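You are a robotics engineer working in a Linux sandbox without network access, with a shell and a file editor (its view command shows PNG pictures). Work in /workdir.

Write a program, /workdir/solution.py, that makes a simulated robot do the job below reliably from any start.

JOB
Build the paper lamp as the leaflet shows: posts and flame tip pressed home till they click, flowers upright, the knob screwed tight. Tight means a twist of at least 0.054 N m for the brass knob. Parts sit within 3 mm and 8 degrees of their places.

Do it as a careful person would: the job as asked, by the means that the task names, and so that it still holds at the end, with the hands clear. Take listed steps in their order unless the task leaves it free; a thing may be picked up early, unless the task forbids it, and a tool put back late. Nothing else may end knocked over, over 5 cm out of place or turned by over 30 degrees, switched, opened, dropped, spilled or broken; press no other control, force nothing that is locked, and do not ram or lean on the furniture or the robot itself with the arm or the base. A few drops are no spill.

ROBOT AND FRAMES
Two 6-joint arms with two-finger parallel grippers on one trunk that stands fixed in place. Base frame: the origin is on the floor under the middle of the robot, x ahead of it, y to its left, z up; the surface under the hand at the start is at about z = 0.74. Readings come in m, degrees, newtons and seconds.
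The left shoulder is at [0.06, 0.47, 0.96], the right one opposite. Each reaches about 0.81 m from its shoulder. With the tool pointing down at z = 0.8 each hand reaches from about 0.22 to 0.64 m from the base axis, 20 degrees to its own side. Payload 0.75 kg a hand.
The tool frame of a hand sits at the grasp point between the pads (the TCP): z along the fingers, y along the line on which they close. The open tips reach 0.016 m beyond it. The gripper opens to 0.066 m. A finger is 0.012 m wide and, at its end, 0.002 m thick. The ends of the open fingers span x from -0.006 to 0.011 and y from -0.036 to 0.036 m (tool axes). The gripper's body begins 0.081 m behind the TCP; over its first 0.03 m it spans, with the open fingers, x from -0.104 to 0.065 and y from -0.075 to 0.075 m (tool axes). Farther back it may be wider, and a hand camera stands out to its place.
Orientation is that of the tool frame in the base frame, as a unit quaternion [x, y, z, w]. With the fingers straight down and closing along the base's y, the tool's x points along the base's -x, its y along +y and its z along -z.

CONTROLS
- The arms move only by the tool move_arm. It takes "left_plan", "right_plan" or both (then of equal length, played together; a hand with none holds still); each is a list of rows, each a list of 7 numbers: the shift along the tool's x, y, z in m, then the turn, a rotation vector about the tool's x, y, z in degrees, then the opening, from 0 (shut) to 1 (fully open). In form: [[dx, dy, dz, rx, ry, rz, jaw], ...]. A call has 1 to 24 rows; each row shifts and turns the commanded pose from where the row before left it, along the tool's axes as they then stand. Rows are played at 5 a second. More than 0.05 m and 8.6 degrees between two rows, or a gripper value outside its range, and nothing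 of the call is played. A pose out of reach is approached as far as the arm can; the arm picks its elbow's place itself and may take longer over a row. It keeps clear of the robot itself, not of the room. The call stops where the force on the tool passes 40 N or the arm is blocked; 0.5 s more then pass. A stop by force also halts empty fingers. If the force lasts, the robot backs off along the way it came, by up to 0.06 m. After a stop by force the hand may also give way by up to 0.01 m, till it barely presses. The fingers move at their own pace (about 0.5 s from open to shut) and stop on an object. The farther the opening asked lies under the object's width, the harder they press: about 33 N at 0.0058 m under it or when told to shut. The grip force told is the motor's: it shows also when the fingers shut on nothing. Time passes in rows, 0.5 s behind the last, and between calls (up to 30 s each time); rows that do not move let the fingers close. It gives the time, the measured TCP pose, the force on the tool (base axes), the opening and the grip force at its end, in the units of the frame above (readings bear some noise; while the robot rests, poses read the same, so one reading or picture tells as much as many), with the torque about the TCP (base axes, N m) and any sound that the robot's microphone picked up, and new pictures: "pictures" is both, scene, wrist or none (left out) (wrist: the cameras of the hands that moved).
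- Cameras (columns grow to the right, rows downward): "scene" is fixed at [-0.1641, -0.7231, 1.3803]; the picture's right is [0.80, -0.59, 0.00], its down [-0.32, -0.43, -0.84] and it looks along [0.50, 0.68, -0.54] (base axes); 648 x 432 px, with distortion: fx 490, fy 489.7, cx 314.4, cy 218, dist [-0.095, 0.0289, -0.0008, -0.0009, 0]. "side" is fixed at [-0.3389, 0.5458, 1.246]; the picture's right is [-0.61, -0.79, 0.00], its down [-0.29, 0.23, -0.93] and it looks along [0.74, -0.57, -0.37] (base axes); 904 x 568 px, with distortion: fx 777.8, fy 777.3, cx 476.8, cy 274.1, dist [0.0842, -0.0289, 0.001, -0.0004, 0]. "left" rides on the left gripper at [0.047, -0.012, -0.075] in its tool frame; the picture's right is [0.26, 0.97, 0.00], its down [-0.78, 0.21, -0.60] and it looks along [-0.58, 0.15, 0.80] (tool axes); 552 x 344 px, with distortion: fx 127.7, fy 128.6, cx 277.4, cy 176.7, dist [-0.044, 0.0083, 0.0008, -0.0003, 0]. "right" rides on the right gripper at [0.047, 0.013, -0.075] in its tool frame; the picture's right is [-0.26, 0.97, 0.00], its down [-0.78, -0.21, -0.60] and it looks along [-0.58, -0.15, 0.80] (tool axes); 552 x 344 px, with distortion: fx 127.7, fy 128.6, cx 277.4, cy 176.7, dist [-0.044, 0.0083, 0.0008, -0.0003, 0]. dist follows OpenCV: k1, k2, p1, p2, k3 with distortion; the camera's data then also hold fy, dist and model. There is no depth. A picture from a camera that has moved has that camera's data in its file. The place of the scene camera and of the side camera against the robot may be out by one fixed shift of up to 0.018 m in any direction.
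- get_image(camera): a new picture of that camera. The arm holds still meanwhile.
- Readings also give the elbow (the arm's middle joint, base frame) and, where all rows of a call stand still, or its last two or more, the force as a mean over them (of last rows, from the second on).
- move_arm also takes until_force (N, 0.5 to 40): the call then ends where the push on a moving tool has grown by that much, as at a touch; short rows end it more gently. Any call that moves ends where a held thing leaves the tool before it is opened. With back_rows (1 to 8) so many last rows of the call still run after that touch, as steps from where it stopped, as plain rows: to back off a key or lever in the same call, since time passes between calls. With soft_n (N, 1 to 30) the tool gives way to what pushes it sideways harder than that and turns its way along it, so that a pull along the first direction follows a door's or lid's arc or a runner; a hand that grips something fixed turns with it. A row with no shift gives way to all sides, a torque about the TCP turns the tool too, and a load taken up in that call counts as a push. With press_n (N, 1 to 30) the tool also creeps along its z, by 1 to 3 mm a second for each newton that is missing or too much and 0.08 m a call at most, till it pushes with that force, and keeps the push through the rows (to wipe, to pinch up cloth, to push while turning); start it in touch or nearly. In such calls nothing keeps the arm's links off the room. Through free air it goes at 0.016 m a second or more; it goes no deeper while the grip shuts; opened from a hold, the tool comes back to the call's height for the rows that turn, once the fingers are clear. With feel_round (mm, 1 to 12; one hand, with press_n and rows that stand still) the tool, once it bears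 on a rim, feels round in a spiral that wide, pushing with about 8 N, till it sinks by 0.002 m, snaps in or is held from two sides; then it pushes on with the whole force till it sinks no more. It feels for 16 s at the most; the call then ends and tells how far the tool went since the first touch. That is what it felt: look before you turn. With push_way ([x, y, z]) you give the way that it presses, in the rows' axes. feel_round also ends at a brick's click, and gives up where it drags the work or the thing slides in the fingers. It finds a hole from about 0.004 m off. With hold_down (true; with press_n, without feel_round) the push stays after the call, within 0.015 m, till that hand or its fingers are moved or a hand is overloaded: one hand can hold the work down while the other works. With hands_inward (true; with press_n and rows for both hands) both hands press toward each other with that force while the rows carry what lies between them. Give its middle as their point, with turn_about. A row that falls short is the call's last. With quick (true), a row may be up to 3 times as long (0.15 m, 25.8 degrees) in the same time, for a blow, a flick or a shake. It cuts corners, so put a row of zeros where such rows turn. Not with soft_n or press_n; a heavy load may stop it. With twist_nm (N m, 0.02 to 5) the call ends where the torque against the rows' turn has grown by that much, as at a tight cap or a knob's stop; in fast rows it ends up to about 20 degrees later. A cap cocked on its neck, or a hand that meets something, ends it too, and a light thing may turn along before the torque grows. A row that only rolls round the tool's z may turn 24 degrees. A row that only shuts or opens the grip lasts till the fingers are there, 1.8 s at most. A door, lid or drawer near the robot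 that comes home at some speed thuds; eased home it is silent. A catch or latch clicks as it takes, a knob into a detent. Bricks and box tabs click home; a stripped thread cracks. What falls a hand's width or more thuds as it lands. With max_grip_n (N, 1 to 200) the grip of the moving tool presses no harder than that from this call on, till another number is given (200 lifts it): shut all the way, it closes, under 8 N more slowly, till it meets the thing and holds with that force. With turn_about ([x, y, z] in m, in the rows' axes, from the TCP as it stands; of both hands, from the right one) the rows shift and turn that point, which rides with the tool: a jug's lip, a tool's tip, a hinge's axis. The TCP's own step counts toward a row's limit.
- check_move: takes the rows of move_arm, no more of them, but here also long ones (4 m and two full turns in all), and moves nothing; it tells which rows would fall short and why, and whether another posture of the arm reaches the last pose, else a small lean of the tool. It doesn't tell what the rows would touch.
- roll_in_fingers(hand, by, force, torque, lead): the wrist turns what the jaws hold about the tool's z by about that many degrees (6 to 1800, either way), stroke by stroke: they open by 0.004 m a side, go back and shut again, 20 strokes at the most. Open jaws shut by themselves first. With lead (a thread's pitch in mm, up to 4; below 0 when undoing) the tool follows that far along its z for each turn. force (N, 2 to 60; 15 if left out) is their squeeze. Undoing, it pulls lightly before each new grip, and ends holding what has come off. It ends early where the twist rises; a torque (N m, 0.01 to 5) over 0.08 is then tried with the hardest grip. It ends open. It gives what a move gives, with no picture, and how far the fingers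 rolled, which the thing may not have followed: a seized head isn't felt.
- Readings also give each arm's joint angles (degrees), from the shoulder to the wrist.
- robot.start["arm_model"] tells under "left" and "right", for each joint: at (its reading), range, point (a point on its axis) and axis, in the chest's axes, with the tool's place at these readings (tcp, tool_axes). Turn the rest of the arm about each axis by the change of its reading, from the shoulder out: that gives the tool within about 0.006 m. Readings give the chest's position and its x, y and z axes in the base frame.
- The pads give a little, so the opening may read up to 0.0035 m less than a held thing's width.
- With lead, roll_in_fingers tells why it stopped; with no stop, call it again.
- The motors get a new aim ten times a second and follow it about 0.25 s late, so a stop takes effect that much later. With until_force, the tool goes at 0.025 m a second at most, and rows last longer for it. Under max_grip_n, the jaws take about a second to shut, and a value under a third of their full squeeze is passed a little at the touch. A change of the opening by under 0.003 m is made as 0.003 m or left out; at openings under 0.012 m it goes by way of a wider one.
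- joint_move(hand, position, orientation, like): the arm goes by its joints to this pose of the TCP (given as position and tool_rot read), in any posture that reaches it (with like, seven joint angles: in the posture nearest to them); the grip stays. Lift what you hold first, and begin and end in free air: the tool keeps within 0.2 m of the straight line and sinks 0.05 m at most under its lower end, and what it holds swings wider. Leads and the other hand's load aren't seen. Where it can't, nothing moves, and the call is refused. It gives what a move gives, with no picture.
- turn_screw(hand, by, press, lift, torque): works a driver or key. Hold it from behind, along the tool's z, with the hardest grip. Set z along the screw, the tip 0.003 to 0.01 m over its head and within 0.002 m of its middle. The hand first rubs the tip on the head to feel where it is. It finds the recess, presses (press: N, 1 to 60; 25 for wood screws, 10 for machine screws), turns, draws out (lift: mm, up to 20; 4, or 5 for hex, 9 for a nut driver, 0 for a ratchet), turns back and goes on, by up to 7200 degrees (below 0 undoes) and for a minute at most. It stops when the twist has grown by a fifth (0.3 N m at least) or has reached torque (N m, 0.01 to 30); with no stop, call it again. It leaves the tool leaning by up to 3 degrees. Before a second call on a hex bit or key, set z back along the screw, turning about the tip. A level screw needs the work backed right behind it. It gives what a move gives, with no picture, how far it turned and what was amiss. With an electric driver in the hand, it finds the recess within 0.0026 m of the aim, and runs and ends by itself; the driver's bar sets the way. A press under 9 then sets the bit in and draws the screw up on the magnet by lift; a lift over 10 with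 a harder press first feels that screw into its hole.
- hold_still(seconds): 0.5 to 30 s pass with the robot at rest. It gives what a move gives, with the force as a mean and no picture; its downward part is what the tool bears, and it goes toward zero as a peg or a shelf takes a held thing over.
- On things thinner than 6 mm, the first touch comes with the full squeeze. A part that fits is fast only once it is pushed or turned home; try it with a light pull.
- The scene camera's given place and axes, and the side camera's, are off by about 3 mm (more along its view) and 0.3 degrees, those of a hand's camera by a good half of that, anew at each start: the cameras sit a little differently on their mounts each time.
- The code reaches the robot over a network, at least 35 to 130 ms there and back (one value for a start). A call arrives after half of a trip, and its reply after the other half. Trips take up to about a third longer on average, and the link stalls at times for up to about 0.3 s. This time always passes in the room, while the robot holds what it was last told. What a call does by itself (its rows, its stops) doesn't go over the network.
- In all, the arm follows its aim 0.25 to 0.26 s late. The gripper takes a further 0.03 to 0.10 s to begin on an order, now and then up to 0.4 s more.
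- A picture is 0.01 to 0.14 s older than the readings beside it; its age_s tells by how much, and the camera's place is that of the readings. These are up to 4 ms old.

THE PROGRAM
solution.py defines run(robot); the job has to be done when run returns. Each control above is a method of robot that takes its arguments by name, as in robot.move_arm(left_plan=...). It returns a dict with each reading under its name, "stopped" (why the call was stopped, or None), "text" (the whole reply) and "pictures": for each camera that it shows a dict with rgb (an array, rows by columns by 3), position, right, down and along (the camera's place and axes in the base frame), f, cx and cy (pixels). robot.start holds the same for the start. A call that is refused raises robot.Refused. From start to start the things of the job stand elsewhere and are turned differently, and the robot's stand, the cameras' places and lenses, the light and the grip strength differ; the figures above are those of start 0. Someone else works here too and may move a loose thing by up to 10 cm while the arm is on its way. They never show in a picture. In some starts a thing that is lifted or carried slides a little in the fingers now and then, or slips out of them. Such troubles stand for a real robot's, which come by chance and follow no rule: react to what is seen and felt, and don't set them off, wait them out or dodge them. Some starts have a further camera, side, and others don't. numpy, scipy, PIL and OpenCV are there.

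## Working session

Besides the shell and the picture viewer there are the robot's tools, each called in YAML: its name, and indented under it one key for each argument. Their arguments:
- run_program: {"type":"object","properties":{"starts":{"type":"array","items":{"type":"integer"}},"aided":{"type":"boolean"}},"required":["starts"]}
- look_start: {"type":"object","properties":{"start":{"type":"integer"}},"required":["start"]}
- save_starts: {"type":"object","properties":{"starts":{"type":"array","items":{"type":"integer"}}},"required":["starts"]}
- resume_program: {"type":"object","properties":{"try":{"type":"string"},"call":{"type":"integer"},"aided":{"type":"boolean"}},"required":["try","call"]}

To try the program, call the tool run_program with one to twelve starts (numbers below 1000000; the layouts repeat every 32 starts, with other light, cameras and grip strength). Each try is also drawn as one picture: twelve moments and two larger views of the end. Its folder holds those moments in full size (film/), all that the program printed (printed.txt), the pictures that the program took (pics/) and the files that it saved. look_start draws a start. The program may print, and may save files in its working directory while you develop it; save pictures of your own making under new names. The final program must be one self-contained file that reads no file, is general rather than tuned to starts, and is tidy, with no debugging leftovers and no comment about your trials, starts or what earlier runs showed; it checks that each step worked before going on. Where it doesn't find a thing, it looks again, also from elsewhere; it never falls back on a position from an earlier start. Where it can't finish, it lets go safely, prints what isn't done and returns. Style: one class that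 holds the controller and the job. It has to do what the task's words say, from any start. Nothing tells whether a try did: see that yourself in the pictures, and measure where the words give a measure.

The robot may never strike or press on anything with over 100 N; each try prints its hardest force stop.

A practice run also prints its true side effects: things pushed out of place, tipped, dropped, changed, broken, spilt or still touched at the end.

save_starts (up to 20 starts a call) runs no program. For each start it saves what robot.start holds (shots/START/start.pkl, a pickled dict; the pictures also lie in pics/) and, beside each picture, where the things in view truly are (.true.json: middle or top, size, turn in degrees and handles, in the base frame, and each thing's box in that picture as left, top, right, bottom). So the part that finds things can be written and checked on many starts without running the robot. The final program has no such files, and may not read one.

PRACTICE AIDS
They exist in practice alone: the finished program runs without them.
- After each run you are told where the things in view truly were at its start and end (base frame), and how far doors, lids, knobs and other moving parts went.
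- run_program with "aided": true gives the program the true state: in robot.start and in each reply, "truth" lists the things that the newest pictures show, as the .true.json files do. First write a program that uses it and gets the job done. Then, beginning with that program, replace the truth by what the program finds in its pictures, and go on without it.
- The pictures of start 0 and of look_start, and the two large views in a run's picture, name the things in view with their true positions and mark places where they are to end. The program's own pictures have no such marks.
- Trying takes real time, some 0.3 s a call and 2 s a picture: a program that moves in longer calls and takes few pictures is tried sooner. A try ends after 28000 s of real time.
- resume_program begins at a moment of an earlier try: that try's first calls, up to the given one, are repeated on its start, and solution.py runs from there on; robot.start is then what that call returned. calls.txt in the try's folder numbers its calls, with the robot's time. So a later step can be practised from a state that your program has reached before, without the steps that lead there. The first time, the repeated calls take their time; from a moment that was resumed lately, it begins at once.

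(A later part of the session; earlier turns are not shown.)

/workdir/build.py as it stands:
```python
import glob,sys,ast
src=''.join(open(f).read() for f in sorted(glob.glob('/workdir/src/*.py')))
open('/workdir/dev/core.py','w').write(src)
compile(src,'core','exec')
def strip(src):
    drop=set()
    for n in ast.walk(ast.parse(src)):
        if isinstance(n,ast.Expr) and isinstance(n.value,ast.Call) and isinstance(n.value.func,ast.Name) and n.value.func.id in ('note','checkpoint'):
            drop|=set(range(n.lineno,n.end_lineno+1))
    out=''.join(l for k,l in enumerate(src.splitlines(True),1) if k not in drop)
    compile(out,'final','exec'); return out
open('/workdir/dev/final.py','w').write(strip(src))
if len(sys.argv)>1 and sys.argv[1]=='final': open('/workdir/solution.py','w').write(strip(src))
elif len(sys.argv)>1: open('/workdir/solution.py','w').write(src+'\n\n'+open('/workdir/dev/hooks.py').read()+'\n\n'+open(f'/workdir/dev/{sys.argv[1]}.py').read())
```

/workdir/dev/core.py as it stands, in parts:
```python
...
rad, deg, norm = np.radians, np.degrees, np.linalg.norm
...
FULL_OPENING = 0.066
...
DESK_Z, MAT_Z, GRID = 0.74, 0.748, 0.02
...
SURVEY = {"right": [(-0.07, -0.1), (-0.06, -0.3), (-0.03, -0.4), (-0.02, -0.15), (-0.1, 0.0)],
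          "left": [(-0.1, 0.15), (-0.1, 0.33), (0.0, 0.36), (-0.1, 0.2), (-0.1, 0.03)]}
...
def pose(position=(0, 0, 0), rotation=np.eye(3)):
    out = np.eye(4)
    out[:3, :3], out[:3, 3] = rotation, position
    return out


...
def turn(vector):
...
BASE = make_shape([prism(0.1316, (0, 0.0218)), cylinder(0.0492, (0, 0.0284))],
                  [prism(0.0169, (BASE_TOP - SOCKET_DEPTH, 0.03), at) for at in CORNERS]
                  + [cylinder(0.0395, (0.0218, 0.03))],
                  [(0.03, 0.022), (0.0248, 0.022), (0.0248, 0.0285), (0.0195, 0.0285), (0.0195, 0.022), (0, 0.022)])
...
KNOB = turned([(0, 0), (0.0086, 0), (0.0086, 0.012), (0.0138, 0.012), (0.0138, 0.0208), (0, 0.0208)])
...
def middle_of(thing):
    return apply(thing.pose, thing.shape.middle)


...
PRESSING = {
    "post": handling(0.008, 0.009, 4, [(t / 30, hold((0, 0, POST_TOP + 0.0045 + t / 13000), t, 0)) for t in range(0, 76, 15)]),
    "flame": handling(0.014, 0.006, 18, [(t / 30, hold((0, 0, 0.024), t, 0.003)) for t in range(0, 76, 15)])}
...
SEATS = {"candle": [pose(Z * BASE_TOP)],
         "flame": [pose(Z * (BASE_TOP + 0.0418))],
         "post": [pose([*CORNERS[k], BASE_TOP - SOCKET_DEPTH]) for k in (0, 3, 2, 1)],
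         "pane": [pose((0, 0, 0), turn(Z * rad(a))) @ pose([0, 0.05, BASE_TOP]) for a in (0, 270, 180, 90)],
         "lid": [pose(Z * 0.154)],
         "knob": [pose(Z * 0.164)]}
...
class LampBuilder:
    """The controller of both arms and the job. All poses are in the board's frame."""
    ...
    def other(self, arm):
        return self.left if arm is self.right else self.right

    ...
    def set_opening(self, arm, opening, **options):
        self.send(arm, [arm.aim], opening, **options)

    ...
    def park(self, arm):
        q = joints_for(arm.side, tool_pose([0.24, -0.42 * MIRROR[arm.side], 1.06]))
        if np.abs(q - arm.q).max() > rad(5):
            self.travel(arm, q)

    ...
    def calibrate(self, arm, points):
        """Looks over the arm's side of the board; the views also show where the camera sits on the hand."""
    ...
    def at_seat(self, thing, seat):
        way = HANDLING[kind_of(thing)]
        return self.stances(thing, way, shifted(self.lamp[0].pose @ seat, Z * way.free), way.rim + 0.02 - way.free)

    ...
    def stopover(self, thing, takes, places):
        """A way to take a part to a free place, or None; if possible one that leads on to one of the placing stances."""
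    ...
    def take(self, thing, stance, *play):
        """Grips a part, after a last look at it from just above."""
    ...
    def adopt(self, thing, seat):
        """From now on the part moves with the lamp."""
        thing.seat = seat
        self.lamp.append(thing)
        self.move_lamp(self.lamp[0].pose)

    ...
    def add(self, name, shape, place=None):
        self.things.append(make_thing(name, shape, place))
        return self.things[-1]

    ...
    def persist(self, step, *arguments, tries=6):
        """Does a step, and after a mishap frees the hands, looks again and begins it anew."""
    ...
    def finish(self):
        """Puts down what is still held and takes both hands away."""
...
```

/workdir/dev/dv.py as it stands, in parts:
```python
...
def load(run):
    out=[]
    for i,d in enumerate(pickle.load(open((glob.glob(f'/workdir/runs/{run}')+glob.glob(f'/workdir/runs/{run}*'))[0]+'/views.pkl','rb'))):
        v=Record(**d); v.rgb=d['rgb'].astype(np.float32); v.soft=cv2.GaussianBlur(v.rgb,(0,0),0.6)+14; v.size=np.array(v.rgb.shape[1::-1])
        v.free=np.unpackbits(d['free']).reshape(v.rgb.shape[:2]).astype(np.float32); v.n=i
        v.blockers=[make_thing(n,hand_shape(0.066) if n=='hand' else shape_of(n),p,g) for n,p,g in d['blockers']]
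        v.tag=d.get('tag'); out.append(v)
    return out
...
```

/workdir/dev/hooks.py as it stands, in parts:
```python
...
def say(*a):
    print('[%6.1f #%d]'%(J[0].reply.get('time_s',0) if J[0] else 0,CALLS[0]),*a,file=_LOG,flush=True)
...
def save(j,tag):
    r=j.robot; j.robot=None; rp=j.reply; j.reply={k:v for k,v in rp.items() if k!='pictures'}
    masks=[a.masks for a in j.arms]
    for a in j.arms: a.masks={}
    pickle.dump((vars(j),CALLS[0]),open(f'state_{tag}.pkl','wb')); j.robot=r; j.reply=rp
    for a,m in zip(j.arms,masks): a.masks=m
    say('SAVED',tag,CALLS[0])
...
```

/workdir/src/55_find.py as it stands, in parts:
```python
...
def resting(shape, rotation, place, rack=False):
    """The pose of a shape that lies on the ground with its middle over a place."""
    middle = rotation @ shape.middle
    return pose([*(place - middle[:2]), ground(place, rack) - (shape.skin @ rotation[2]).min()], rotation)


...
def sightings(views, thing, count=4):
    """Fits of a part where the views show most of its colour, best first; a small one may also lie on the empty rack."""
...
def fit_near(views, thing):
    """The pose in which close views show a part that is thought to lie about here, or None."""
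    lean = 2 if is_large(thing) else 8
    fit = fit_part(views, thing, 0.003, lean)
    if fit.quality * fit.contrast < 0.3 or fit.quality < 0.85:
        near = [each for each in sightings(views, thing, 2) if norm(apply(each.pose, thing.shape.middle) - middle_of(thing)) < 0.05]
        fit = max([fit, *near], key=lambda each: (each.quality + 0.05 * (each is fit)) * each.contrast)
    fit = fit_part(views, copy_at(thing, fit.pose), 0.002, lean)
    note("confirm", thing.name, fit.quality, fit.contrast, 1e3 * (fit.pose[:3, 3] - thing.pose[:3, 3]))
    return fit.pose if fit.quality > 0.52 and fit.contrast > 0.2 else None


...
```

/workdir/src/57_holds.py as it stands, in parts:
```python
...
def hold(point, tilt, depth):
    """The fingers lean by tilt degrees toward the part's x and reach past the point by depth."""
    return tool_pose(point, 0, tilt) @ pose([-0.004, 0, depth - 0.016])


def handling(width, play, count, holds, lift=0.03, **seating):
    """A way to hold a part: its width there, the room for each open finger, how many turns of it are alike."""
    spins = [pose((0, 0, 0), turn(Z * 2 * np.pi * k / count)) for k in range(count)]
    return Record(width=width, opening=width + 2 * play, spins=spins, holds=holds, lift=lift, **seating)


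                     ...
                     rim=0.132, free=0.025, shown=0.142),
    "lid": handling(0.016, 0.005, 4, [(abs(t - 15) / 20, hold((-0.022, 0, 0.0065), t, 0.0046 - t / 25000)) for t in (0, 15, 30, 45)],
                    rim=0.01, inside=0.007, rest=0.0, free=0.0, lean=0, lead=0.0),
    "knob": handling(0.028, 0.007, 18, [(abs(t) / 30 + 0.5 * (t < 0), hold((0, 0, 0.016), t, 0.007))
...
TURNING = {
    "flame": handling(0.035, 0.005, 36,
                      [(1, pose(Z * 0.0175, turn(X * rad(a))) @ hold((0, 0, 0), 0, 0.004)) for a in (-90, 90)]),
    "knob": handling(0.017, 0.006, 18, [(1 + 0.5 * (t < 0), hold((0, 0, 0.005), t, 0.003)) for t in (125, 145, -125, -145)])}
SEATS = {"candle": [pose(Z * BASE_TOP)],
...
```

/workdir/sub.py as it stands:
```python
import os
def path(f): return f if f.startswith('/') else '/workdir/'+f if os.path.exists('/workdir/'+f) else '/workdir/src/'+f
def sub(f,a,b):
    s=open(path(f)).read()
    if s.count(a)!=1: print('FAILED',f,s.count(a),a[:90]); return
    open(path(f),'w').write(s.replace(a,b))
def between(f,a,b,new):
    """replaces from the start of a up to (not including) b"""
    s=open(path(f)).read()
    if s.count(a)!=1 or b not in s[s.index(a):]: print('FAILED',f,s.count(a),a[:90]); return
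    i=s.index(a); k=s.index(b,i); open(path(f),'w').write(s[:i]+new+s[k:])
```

resume_program:
  try: "047_start282"
  call: 645

```text
start 282: the program ran to its end; ended at 1412 s after 503 calls; force stops 0; side effects: none; picture: runs/050_start282/film.png
truly, at the start (base frame, m): battery candle middle [0.444, -0.005, 0.773], turned -174.0 degrees; paper pane middle [0.585, 0.185, 0.815], turned 0.0 degrees; paper pane middle [0.585, 0.233, 0.815], turned 0.0 degrees; paper pane middle [0.585, 0.281, 0.815], turned 0.0 degrees; paper pane middle [0.585, 0.329, 0.815], turned 0.0 degrees; lattice lid middle [0.492, -0.313, 0.758], turned -179.0 degrees; flame tip middle [0.587, 0.395, 0.757], turned -175.0 degrees; grooved post middle [0.445, -0.139, 0.766], turned -141.0 degrees; grooved post middle [0.493, -0.139, 0.766], turned -141.0 degrees; grooved post middle [0.541, -0.139, 0.766], turned -141.0 degrees; grooved post middle [0.589, -0.139, 0.766], turned -141.0 degrees; brass knob middle [0.469, 0.072, 0.759], turned -71.0 degrees; lamp base middle [0.57, 0.05, 0.762], turned -90.0 degrees; grey craft board middle [0.535, 0.05, 0.758], turned -90.0 degrees; calculator clear button middle [0.691, 0.241, 0.756], slid to -0.0 (shut 0.0, open 0.002); calculator zero button middle [0.691, 0.214, 0.756], slid to -0.0 (shut 0.0, open 0.002)
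truly, at the end (base frame, m): battery candle middle [0.477, 0.017, 0.795], turned -135.0 degrees; paper pane middle [0.48, 0.068, 0.835], turned -3.0 degrees; paper pane middle [0.528, 0.014, 0.835], turned -93.0 degrees; paper pane middle [0.475, -0.033, 0.835], turned 177.0 degrees; paper pane middle [0.428, 0.02, 0.835], turned -93.0 degrees; lattice lid middle [0.478, 0.017, 0.912], turned 176.0 degrees; flame tip middle [0.477, 0.017, 0.83], turned -136.0 degrees; grooved post middle [0.425, -0.03, 0.834], turned -1.0 degrees; grooved post middle [0.53, 0.065, 0.834], turned 176.0 degrees; grooved post middle [0.525, -0.035, 0.834], turned 88.0 degrees; grooved post middle [0.43, 0.07, 0.834], turned 86.0 degrees; brass knob middle [0.478, 0.017, 0.924], turned 159.0 degrees; washers drawer middle [0.531, -0.654, 1.083], slid to 0.0 (shut 0.0, open 0.095); spares drawer middle [0.531, -0.654, 1.024], slid to 0.0 (shut 0.0, open 0.095); cells drawer middle [0.531, -0.654, 1.142], slid to -0.0 (shut 0.0, open 0.095)
truly, parts that move: calculator clear button slides from 0 (shut) to 2 (open) mm: -0 at the start, -0 to -0 on the way, -0 at the end; calculator zero button slides from 0 (shut) to 2 (open) mm: -0 at the start, -0 to -0 on the way, -0 at the end; right pencil drawer slides from 0 (shut) to 300 (open) mm: 0 at the start, 0 to 0 on the way, 0 at the end; top desk drawer slides from 0 (shut) to 364 (open) mm: 0 at the start, 0 to 0 on the way, 0 at the end; spares drawer slides from 0 (shut) to 95 (open) mm: 0 at the start, 0 to 0 on the way, 0 at the end; calculator plus button slides from 0 (shut) to 2 (open) mm: -0 at the start, -0 to -0 on the way, -0 at the end; washers drawer slides from 0 (shut) to 95 (open) mm: 0 at the start, 0 to 0 on the way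, 0 at the end; cells drawer slides from 0 (shut) to 95 (open) mm: -0 at the start, -0 to -0 on the way, -0 at the end
Trouble: the lid has slipped out of the fingers.
Trouble: the knob has slipped out of the fingers.
Trouble: the knob has slipped out of the fingers.
Trouble: the knob has slipped out of the fingers.
Trouble: the knob has slipped out of the fingers.
Trouble: the knob has slipped out of the fingers.
Trouble: a pose is out of reach.
The knob is tight, with about 0.12 N m.
```

```bash
cd /workdir && grep -E "INJECT|CONFIRM|TROUBLE|DONE|GAVE|relay|route|detour" runs/050_start282/log.txt | cut -c1-130; grep -B12 "TROUBLE a pose" runs/050_start282/log.txt | cut -c1-130
cat > dev/late.py <<'E'
_confirm=LampBuilder.confirm
def confirm(s,thing,place):
    ok=_confirm(s,thing,place); say('CONFIRM',thing.name,ok,(middle_of(thing) if ok else place[:3,3])*1000,'lean',round(deg(np.arccos(np.clip((thing.pose if ok else place)[2,2],-1,1))))); return ok
LampBuilder.confirm=confirm
@guarded
def run2(j):
    for arm in j.arms: arm.errors[12:]=[-0.47,0.05,0]
    base=j.add('base',BASE,pose(Z*MAT_Z)); base.seat,base.sure,j.lamp=np.eye(4),True,[base]
    for k,ss in SEATS.items():
        for n,s in enumerate(ss):
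            if k!='knob':
                t=j.add(k+(' %d'%(n+1) if len(ss)>1 else ''),globals()[k.upper()]); t.clicked=k in PRESSING; j.adopt(t,s)
    for arm in (j.right,j.left):
        j.set_opening(arm,FULL_OPENING); j.park(j.other(arm)); j.calibrate(arm,SURVEY[arm.side])
    knob=j.add('knob',KNOB,pose([0.02,0.33,0.83])); base.sure=False
    save(j,'k')
    try: j.persist(j.install,knob,SEATS['knob'][0],tries=3); say('ALL DONE')
    except Stuck as e: say('GAVE UP',e)
    j.finish()
class Fake:
    def __init__(s,r):
        s.r=r; s.start=dict(r.start,pictures={c:r.get_image(camera=c)['pictures'][c] for c in ('left','right')})
    def __getattr__(s,n): return getattr(s.r,n)
def run(robot): run2(Fake(robot))
E
python3 build.py late
```

```text
[ 794.4 #653] CONFIRM lid True [ -77.92 -362.85  758.03] lean 0
[ 794.4 #653]    route lid 1.95 right right 30.0 30.0
[ 804.5 #663] INJECT fall lid [ -70.84 -358.29  857.60]
[ 807.5 #666]    TROUBLE the lid has slipped out of the fingers
[ 816.3 #674] CONFIRM lid True [ -70.68 -357.96  758.53] lean 1
[ 816.3 #674]    route lid 1.84 right right 30.0 30.0
[ 846.8 #700]    route knob 1.47 left left 35.0 35.0
[ 863.4 #712] INJECT fall knob [-115.67   91.03  820.56]
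[ 866.5 #715]    TROUBLE the knob has slipped out of the fingers
[ 871.2 #720] CONFIRM knob True [-115.67   92.08  758.55] lean 2
[ 871.2 #720]    route knob 1.45 left left 35.0 35.0
[ 882.0 #730] INJECT fall knob [-111.94  105.97  850.22]
[ 885.0 #733]    TROUBLE the knob has slipped out of the fingers
[ 890.2 #738] CONFIRM knob True [-111.35  104.50  756.79] lean 1
[ 890.2 #738]    route knob 1.02 left left 20.0 20.0
[ 902.3 #748] INJECT fall knob [-105.86  106.78  815.25]
[ 905.6 #751]    TROUBLE the knob has slipped out of the fingers
[ 910.0 #756] CONFIRM knob True [-105.47  107.60  758.86] lean 6
[ 910.0 #756]    route knob 1.43 left left 35.0 35.0
[ 919.9 #766] INJECT fall knob [-98.21 115.52 855.21]
[ 923.0 #769]    TROUBLE the knob has slipped out of the fingers
[ 927.7 #774] CONFIRM knob True [-98.67 113.67 757.71] lean 2
[ 927.7 #774]    route knob 0.82 left left 20.0 20.0
[ 936.0 #783] INJECT fall knob [-99.22 113.57 777.86]
[ 939.1 #786]    TROUBLE the knob has slipped out of the fingers
[ 945.3 #791] CONFIRM knob True [-100.20  113.32  757.46] lean 14
[ 945.3 #791]    route knob 0.93 left left 20.0 20.0
[ 960.1 #803]    TROUBLE a pose is out of reach
[ 994.4 #822] CONFIRM knob True [-113.02   87.74  759.80] lean 63
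[ 994.4 #822]    route knob 0.98 left left 20.0 20.0
[1408.9 #1146] ALL DONE
[ 945.3 #791]    look 32 left sure [-0.17 -0.39  0.59 -0.08 -0.08  0.04]
[ 945.3 #791]    confirm knob 0.81 0.86 [-3.50 -1.46  0.04]
[ 945.3 #791] CONFIRM knob True [-100.20  113.32  757.46] lean 14
[ 945.3 #791]    route knob 0.93 left left 20.0 20.0
[ 950.3 #795]    look 33 left sure [-0.12  0.35  0.02 -0.01 -0.08  0.00]
[ 950.3 #795]    take knob 0.78 90 [ 0.53 -0.02  0.01]
[ 953.4 #798]    gripped 0.0265 [ 0.50 -0.29  0.74]
[ 954.6 #800]    look 34 left sure [-0.14 -0.17  0.18  0.08 -0.04 -0.03]
[ 954.6 #800]    grip 0.52 0.63  [ 0.17 -0.19  0.17]
[ 960.1 #803]    look 35 left sure [-0.24  0.06 -0.15  0.05 -0.05 -0.03]
[ 960.1 #803]    lamp 0.88 918 [-89.56 -33.57 748.28] -2.75
[ 960.1 #803]    grip 0.51 0.78 SLID [ 1.79 -0.23  1.47]
[ 960.1 #803]    TROUBLE a pose is out of reach
```

resume_program:
  try: "048_start1003"
  call: 728

```text
start 1003: the program ran to its end; ended at 1640 s after 462 calls; force stops 0; side effects: none; picture: runs/051_start1003/film.png
truly, at the start (base frame, m): battery candle middle [0.322, 0.071, 0.773], turned -134.0 degrees; paper pane middle [0.485, 0.085, 0.815], turned 0.0 degrees; paper pane middle [0.485, 0.133, 0.815], turned 0.0 degrees; paper pane middle [0.485, 0.181, 0.815], turned 0.0 degrees; paper pane middle [0.485, 0.229, 0.815], turned 0.0 degrees; lattice lid middle [0.421, -0.498, 0.757], turned -108.0 degrees; flame tip middle [0.354, -0.054, 0.757], turned -137.0 degrees; grooved post middle [0.345, -0.239, 0.766], turned -146.0 degrees; grooved post middle [0.393, -0.239, 0.766], turned -146.0 degrees; grooved post middle [0.441, -0.239, 0.766], turned -146.0 degrees; grooved post middle [0.489, -0.239, 0.766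], turned -146.0 degrees; brass knob middle [0.478, 0.296, 0.759], turned -137.0 degrees; lamp base middle [0.47, -0.05, 0.762], turned -90.0 degrees; grey craft board middle [0.435, -0.05, 0.758], turned -90.0 degrees
truly, at the end (base frame, m): battery candle middle [0.476, -0.058, 0.795], turned -158.0 degrees; paper pane middle [0.48, -0.008, 0.835], turned -4.0 degrees; paper pane middle [0.527, -0.061, 0.835], turned -94.0 degrees; paper pane middle [0.473, -0.108, 0.835], turned 176.0 degrees; paper pane middle [0.427, -0.054, 0.835], turned -94.0 degrees; lattice lid middle [0.476, -0.058, 0.912], turned -94.0 degrees; flame tip middle [0.476, -0.058, 0.831], turned -157.0 degrees; grooved post middle [0.423, -0.105, 0.834], turned 87.0 degrees; grooved post middle [0.529, -0.011, 0.834], turned 88.0 degrees; grooved post middle [0.523, -0.111, 0.834], turned 88.0 degrees; grooved post middle [0.43, -0.005, 0.834], turned -2.0 degrees; brass knob middle [0.476, -0.058, 0.924], turned -176.0 degrees; wind-up radio crank middle [0.494, 0.485, 0.839], turned to -0.0 degrees (shut 0.0, open 360.0); bunch of keys middle [0.394, 0.513, 0.743], turned 16.0 degrees; wind-up radio mode switch middle [0.462, 0.501, 0.771], slid to 0.0 (shut 0.0, open 0.016); washers drawer middle [0.431, -0.754, 1.083], slid to 0.0 (shut 0.0, open 0.095)
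truly, parts that move: wind-up radio crank turns from 0 (shut) to 360 (open) degrees: -0 at the start, -0 to -0 on the way, -0 at the end; wind-up radio mode switch slides from 0 (shut) to 16 (open) mm: 0 at the start, 0 to 0 on the way, 0 at the end; calculator plus button slides from 0 (shut) to 2 (open) mm: -0 at the start, -0 to -0 on the way, -0 at the end; spares drawer slides from 0 (shut) to 95 (open) mm: 0 at the start, 0 to 0 on the way, 0 at the end; top desk drawer slides from 0 (shut) to 364 (open) mm: 0 at the start, 0 to 0 on the way, 0 at the end; calculator equals button slides from 0 (shut) to 2 (open) mm: -0 at the start, -0 to -0 on the way, -0 at the end; washers drawer slides from 0 (shut) to 95 (open) mm: 0 at the start, 0 to 0 on the way, 0 at the end; calculator zero button slides from 0 (shut) to 2 (open) mm: -0 at the start, -0 to -0 on the way, -0 at the end
Trouble: the left arm stopped: stopped in row 10 (left hand): the held thing left the tool; the commanded pose is now the measured one.
The knob is tight, with about 0.14 N m.
```

```bash
cd /workdir && grep -v -E "look|cells" runs/051_start1003/log.txt | cut -c1-130 | head -50
```

```text
[1084.4 #34] SAVED k 34
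[1100.3 #45]    lamp 0.81 4943 [  0.85  -0.03 748.49] 0.12
[1115.2 #53]    confirm knob 0.2 -0.0685 [ 3.24 -4.55  2.73]
[1115.2 #53] CONFIRM knob False [  20.00  330.00  830.00] lean 0
[1124.0 #61]    sighting knob 0.87 0.85 [  52.95  290.66  787.61]
[1136.7 #69]    confirm knob 0.86 0.89 [-0.23  0.27  0.80]
[1136.7 #69] CONFIRM knob True [  52.60  291.02  788.40] lean 180
[1136.7 #69]    relay knob [-121.82  263.18  756.30] 1.33 0.77
[1149.6 #75]    take knob 0.88 141 [-0.39 -0.24  0.11]
[1152.7 #78]    gripped 0.0166 [ 1.85 -1.32  1.88]
[1153.9 #80]    grip 0.52 0.88 SLID [ 1.08  0.01 -1.47]
[1153.9 #82]    !! move_arm stopped in row 10 (left hand): the held thing left the tool; the commanded pose is now the measured on
[1157.0 #82]    TROUBLE the left arm stopped: stopped in row 10 (left hand): the held thing left the tool; the commanded pose is n
[1167.5 #91]    confirm knob 0.74 0.78 [ 20.86 -12.21 -36.01]
[1167.5 #91] CONFIRM knob True [  17.95  268.63  788.06] lean 178
[1167.5 #91]    relay knob [-121.82  263.18  756.30] 1.3 0.77
[1174.6 #95]    take knob 0.82 133 [-0.17 -0.37  0.11]
[1178.4 #99]    gripped 0.0168 [-0.06 -1.05  0.59]
[1179.6 #101]    grip 0.84 0.84  [ 0.23  0.05 -0.16]
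[1186.5 #106]    grip 0.94 0.94  [ 0.25  0.07 -0.08]
[1199.5 #118]    confirm knob 0.84 0.81 [-1.14  2.07 -0.09]
[1199.5 #118] CONFIRM knob True [-117.16  272.06  759.92] lean 65
[1199.5 #118]    route knob 1.47 left left 35.0 35.0
[1206.1 #122]    take knob 0.85 111 [-0.36 -0.17 -0.04]
[1209.7 #125]    gripped 0.0263 [-0.24  0.02 -1.48]
[1210.8 #127]    grip 0.89 0.89  [-0.11  0.14 -0.08]
[1216.6 #130]    lamp 0.8 950 [  0.72  -0.41 748.49] 0.0129
[1216.6 #130]    grip 0.82 0.82  [-0.11  0.05 -0.04]
[1219.0 #132]    lower [ 2.16  1.26 -0.39] [1.9, -1.9, 4.1]
[1219.0 #133]    lamp 0.81 883 [   0.39    0.14  748.54] -0.0441
[1219.0 #133]    grip 0.78 0.78  [-0.09  0.12 -0.01]
[1221.8 #135]    lower [-0.16 -0.49  0.50] [4.2, -4.5, 4.8]
[1221.8 #136]    lamp 0.82 855 [  0.42  -0.15 748.75] -0.0142
[1221.8 #136]    grip 0.8 0.8  [-0.05 -0.03  0.00]
[1223.0 #137]    in [-0.22  0.22  7.14]
[1223.7 #138]    press 3 [-0.01  0.25 -0.22] [7.3, -6.7, 5.3]
[1228.4 #140]    started 4 10 [ 1.67  2.39  7.91]
[1229.2 #141]    inch -0.22
[1229.9 #142]    inch -0.0624
[1230.7 #143]    inch -0.0619
[1231.5 #144]    inch -0.52
[1232.3 #145]    inch -0.54
[1233.1 #146]    inch -0.74
[1234.1 #147]    inch -0.76
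[1234.9 #148]    inch -0.66
[1235.6 #149]    inch -0.45
[1236.4 #150]    inch 2.2
[1237.2 #151]    inch 1.89
[1238.0 #152]    inch 1.74
[1238.7 #153]    inch 1.75
```

```bash
cd /workdir && python3 - <<'E'
import cv2,numpy as np,glob
fs=sorted(glob.glob('runs/048_start1003/pics/*.png'))
calls=[l.split() for l in open('runs/048_start1003/calls.txt') if 'get_image' in l]
fs=[f for f in fs if not f.split('/')[-1].startswith('000')]
print(len(fs),len(calls))
m={int(c[0]):f for c,f in zip(calls[::-1],fs[::-1])}
ims=[cv2.imread(m[n]) for n in (606,611)]
ims=[cv2.resize(i[70:230,190:370],None,fx=3,fy=3,interpolation=cv2.INTER_CUBIC) for i in ims]
cv2.imwrite('/tmp/a.png',np.hstack(ims))
E
for d in runs/04[2-7]*; do grep -A4 "take knob" $d/log.txt 2>/dev/null | grep -E "gripped|grip " | cut -c17-70 | paste - - | head -2 ; done | head -50
```

```text
182 182
 gripped 0.0261 33.0 [-0.37 -0.21 -0.39]	 grip 0.37 0.71 SLID [ 1.23  0.36  0.25]
 gripped 0.0261 32.9 [ 0.16  1.03  0.14]	 grip 0.69 0.89  [ 0.23 -0.15  0.29]
 gripped 0.0262 29.7 [ 0.36  0.20 -0.33]	 grip 0.7 0.98 SLID [-0.55  0.46 -1.12]
 gripped 0.0262 29.5 [-0.54  0.27  0.15]	 grip 0.61 0.88 SLID [-0.38 -0.26  2.18]
 gripped 0.0264 30.9 [-0.18 -0.62  0.08]	 grip 0.55 0.52  [-0.38 -0.08 -0.32]
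 gripped 0.0264 28.6 [-0.70  1.35 -1.18]	 grip 0.76 0.76  [-0.16 -0.07 -0.17]
 gripped 0.0264 29.2 [ 1.21 -1.62  1.05]	 grip 0.86 0.86  [ 0.35  0.02  0.32]
 gripped 0.0262 33.1 [ 1.08  0.44 -0.56]	 grip 0.91 0.91  [ 0.03  0.16  0.04]
 gripped 0.0262 32.9 [ 2.51 -0.23  0.47]	 grip 0.35 0.9 SLID [ 0.58 -0.05  2.30]
 gripped 0.0263 33.0 [ 0.57 -0.88 -0.03]	 grip 0.54 0.73  [ 0.10  0.17  0.20]
 gripped 0.0263 33.1 [ 1.85 -1.45  0.00]	 grip 0.92 0.92  [ 0.58  0.02  0.74]
 gripped 0.0264 27.9 [ 1.00 -0.02 -0.03]	 grip 0.49 0.82 SLID [-1.32  0.19  0.90]
 gripped 0.0262 [-0.27 -0.02  0.37]	 grip 0.79 0.79  [-0.20  0.09 -0.15]
  gripped 0.0262 [ 0.14 -0.41  0.01]	  gripped 0.0262 [-0.51  0.14 -0.25]
  grip 0.45 0.7 SLID [ 2.71 -0.06 -0.28]	  gripped 0.0262 [ 0.16 -0.09 -1.35]
 gripped 0.0263 [-0.20 -1.14 -0.22]	 gripped 0.0263 [ 0.41  0.31 -0.53]
 grip 0.44 0.87 SLID [ 0.32  0.13  1.45]	
 gripped 0.0261 [ 1.00 -0.13  0.01]	 grip 0.78 0.78  [ 0.17 -0.07  0.23]
 gripped 0.0262 [ 0.20  0.89  0.66]	 grip 0.97 0.97  [-0.08 -0.06 -0.14]
 gripped 0.0264 [ 0.44  0.59 -1.04]	 gripped 0.0264 [ 1.40  0.31 -0.72]
 grip 0.74 0.93  [ 0.16 -0.00  0.20]	
 gripped 0.0262 [ 0.94 -0.13  0.07]	 grip 0.7 0.91  [ 0.22  0.06  0.26]
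 gripped 0.0262 [ 1.41  0.39 -0.39]	 grip 0.9 0.9  [-0.05 -0.06 -0.04]
 gripped 0.0264 [ 0.80 -0.26 -0.12]	 gripped 0.0264 [-0.06  0.25 -0.18]
 grip 0.48 0.76 SLID [ 0.28 -0.05  1.06]	
 gripped 0.0262 [ 0.53 -0.10  0.27]	 grip 0.89 0.89  [ 0.22  0.04  0.21]
 gripped 0.0263 [ 0.85 -0.55  0.11]	 gripped 0.0263 [-0.15  0.06 -0.72]
 grip 0.53 0.85 SLID [ 0.13  0.20  1.94]	
 gripped 0.0262 [ 0.39 -0.05 -0.59]	 grip 0.59 0.9 SLID [ 0.56 -0.28  0.27]
 gripped 0.0262 [ 0.32  1.05  0.20]	 grip 0.9 0.9  [-0.03 -0.05 -0.07]
 gripped 0.0262 [ 0.32  0.15 -0.22]	 gripped 0.0264 [ 0.40 -0.46 -0.09]
 grip 0.65 0.5  [-0.01  0.18  0.08]	
 gripped 0.0263 [ 1.79 -0.95  0.40]	 grip 0.54 0.59  [-0.04 -0.02 -0.03]
 gripped 0.0263 [ 1.02  0.17 -0.31]	 grip 0.68 0.87  [ 0.70 -0.26  0.79]
 gripped 0.0264 [-0.05  0.15 -0.54]	 gripped 0.0262 [-0.09  1.01 -0.74]
 grip 0.84 0.84  [ 0.27 -0.14  0.31]	
 gripped 0.0262 [ 2.01 -0.15  0.94]	 gripped 0.0262 [ 2.15 -0.05  0.11]
 grip 0.46 0.76 SLID [ 2.19  0.12  0.06]	
 gripped 0.0262 [ 1.17 -0.94  0.05]	 grip 0.64 0.88 SLID [ 1.09  0.22  1.31]
 gripped 0.0262 [ 0.15  0.28 -0.52]	 grip 0.92 0.92  [-0.16  0.12 -0.02]
 gripped 0.0261 [-0.01  0.05 -1.14]	 grip 0.81 0.81  [-0.09 -0.01  0.05]
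 gripped 0.0263 [ 1.15 -0.36 -1.03]	 grip 0.14 0.4  [-0.01  0.00 -0.00]
 gripped 0.0263 [ 2.78  1.20  1.78]	 grip 0.41 1.0 SLID [ 0.93 -0.23 -1.76]
 gripped 0.0262 [ 0.64 -0.44 -0.14]	 grip 0.78 0.78  [ 0.15 -0.07  0.19]
 gripped 0.0262 [-0.49  0.82  0.43]	 grip 0.76 0.76  [-0.04 -0.22  0.11]
 gripped 0.0263 [ 0.46 -0.10  0.25]	 grip 0.52 0.78 SLID [ 1.78 -0.04 -0.13]
 gripped 0.0263 [ 1.09 -1.22  0.56]	 grip 0.9 0.9  [ 0.02 -0.20  0.10]
 gripped 0.0263 [-0.06 -0.92 -0.96]	 grip 0.86 0.86  [ 0.09 -0.09  0.31]
 gripped 0.0261 [-0.12 -0.63 -0.65]	 grip 0.8 0.8  [ 0.08 -0.01  0.04]
 gripped 0.0261 [ 0.71  1.32 -0.14]	 grip 0.91 0.91  [-0.06 -0.06 -0.03]
```

View /tmp/a.png

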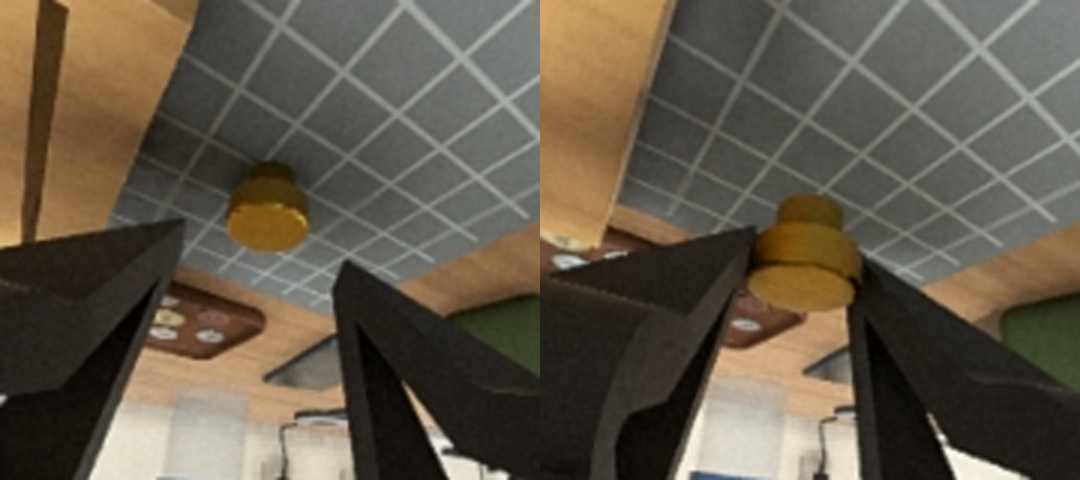

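```bash
cd /workdir && cat > /tmp/p.py <<'E'
from sub import *
sub('57_holds.py','''    "knob": handling(0.017, 0.006, 18, [(1 + 0.5 * (t < 0), hold((0, 0, 0.005), t, 0.003)) for t in (125, 145, -125, -145)])}''',
'''    "knob": handling(0.017, 0.006, 18, [(2 + 0.5 * (t < 0) + 2 * (depth < 0.005), hold((0, 0, 0.0045), t, depth))
                                        for depth in (0.0055, 0.0035) for t in (120, 140, -120, -140)])}''')
sub('57_holds.py','''    "lid": handling(0.016, 0.005, 4, [(abs(t - 15) / 20, hold((-0.022, 0, 0.0065), t, 0.0046 - t / 25000)) for t in (0, 15, 30, 45)],''',
'''    "lid": handling(0.016, 0.005, 4,
                    [(abs(t - 15) / 20, hold((-0.022, 0, 0.0065), t, 0.0046 - t / 25000)) for t in (0, 15, 30, 45)],''')
sub('55_find.py','''        near = [each for each in sightings(views, thing, 2) if norm(''','''        near = [each for each in sightings(views, thing, 2)
                if norm(''')
E
PYTHONPATH=/workdir python3 /tmp/p.py; python3 build.py full; cat > /tmp/t.py <<'E'
import sys; sys.path.insert(0,'/workdir/dev')
from dv import *
j=object.__new__(LampBuilder); d,_=pickle.load(open('/workdir/runs/051_start1003/state_k.pkl','rb')); vars(j).update(d)
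k=j.things[-1]
for xy in ((0.052,0.29),(-0.1,0.2),(0.0,0.36),(-0.11,0.0),(-0.17,0.25)):
    k.pose=resting(KNOB,turn(X*np.pi),np.array(xy),True); t=time.time()
    takes=j.takes(k); r=j.stopover(k,takes,j.at_seat(k,SEATS['knob'][0]))
    print(xy,len(takes),r and ([i for i,(_,g) in enumerate(TURNING['knob'].holds) if g is r.take.grasp],r.total,r.onward),round(time.time()-t))
E
python3 /tmp/t.py
```

```text
(0.052, 0.29) 7 ([2], np.float64(1.337875214051441), np.float64(0.7717442600460386)) 3
(-0.1, 0.2) 12 ([2], np.float64(1.337875214051441), np.float64(0.7717442600460386)) 2
(0.0, 0.36) 4 None 9
(-0.11, 0.0) 12 ([0], np.float64(1.6085015708494104), np.float64(0.7717442600460386)) 5
(-0.17, 0.25) 5 None 9
```

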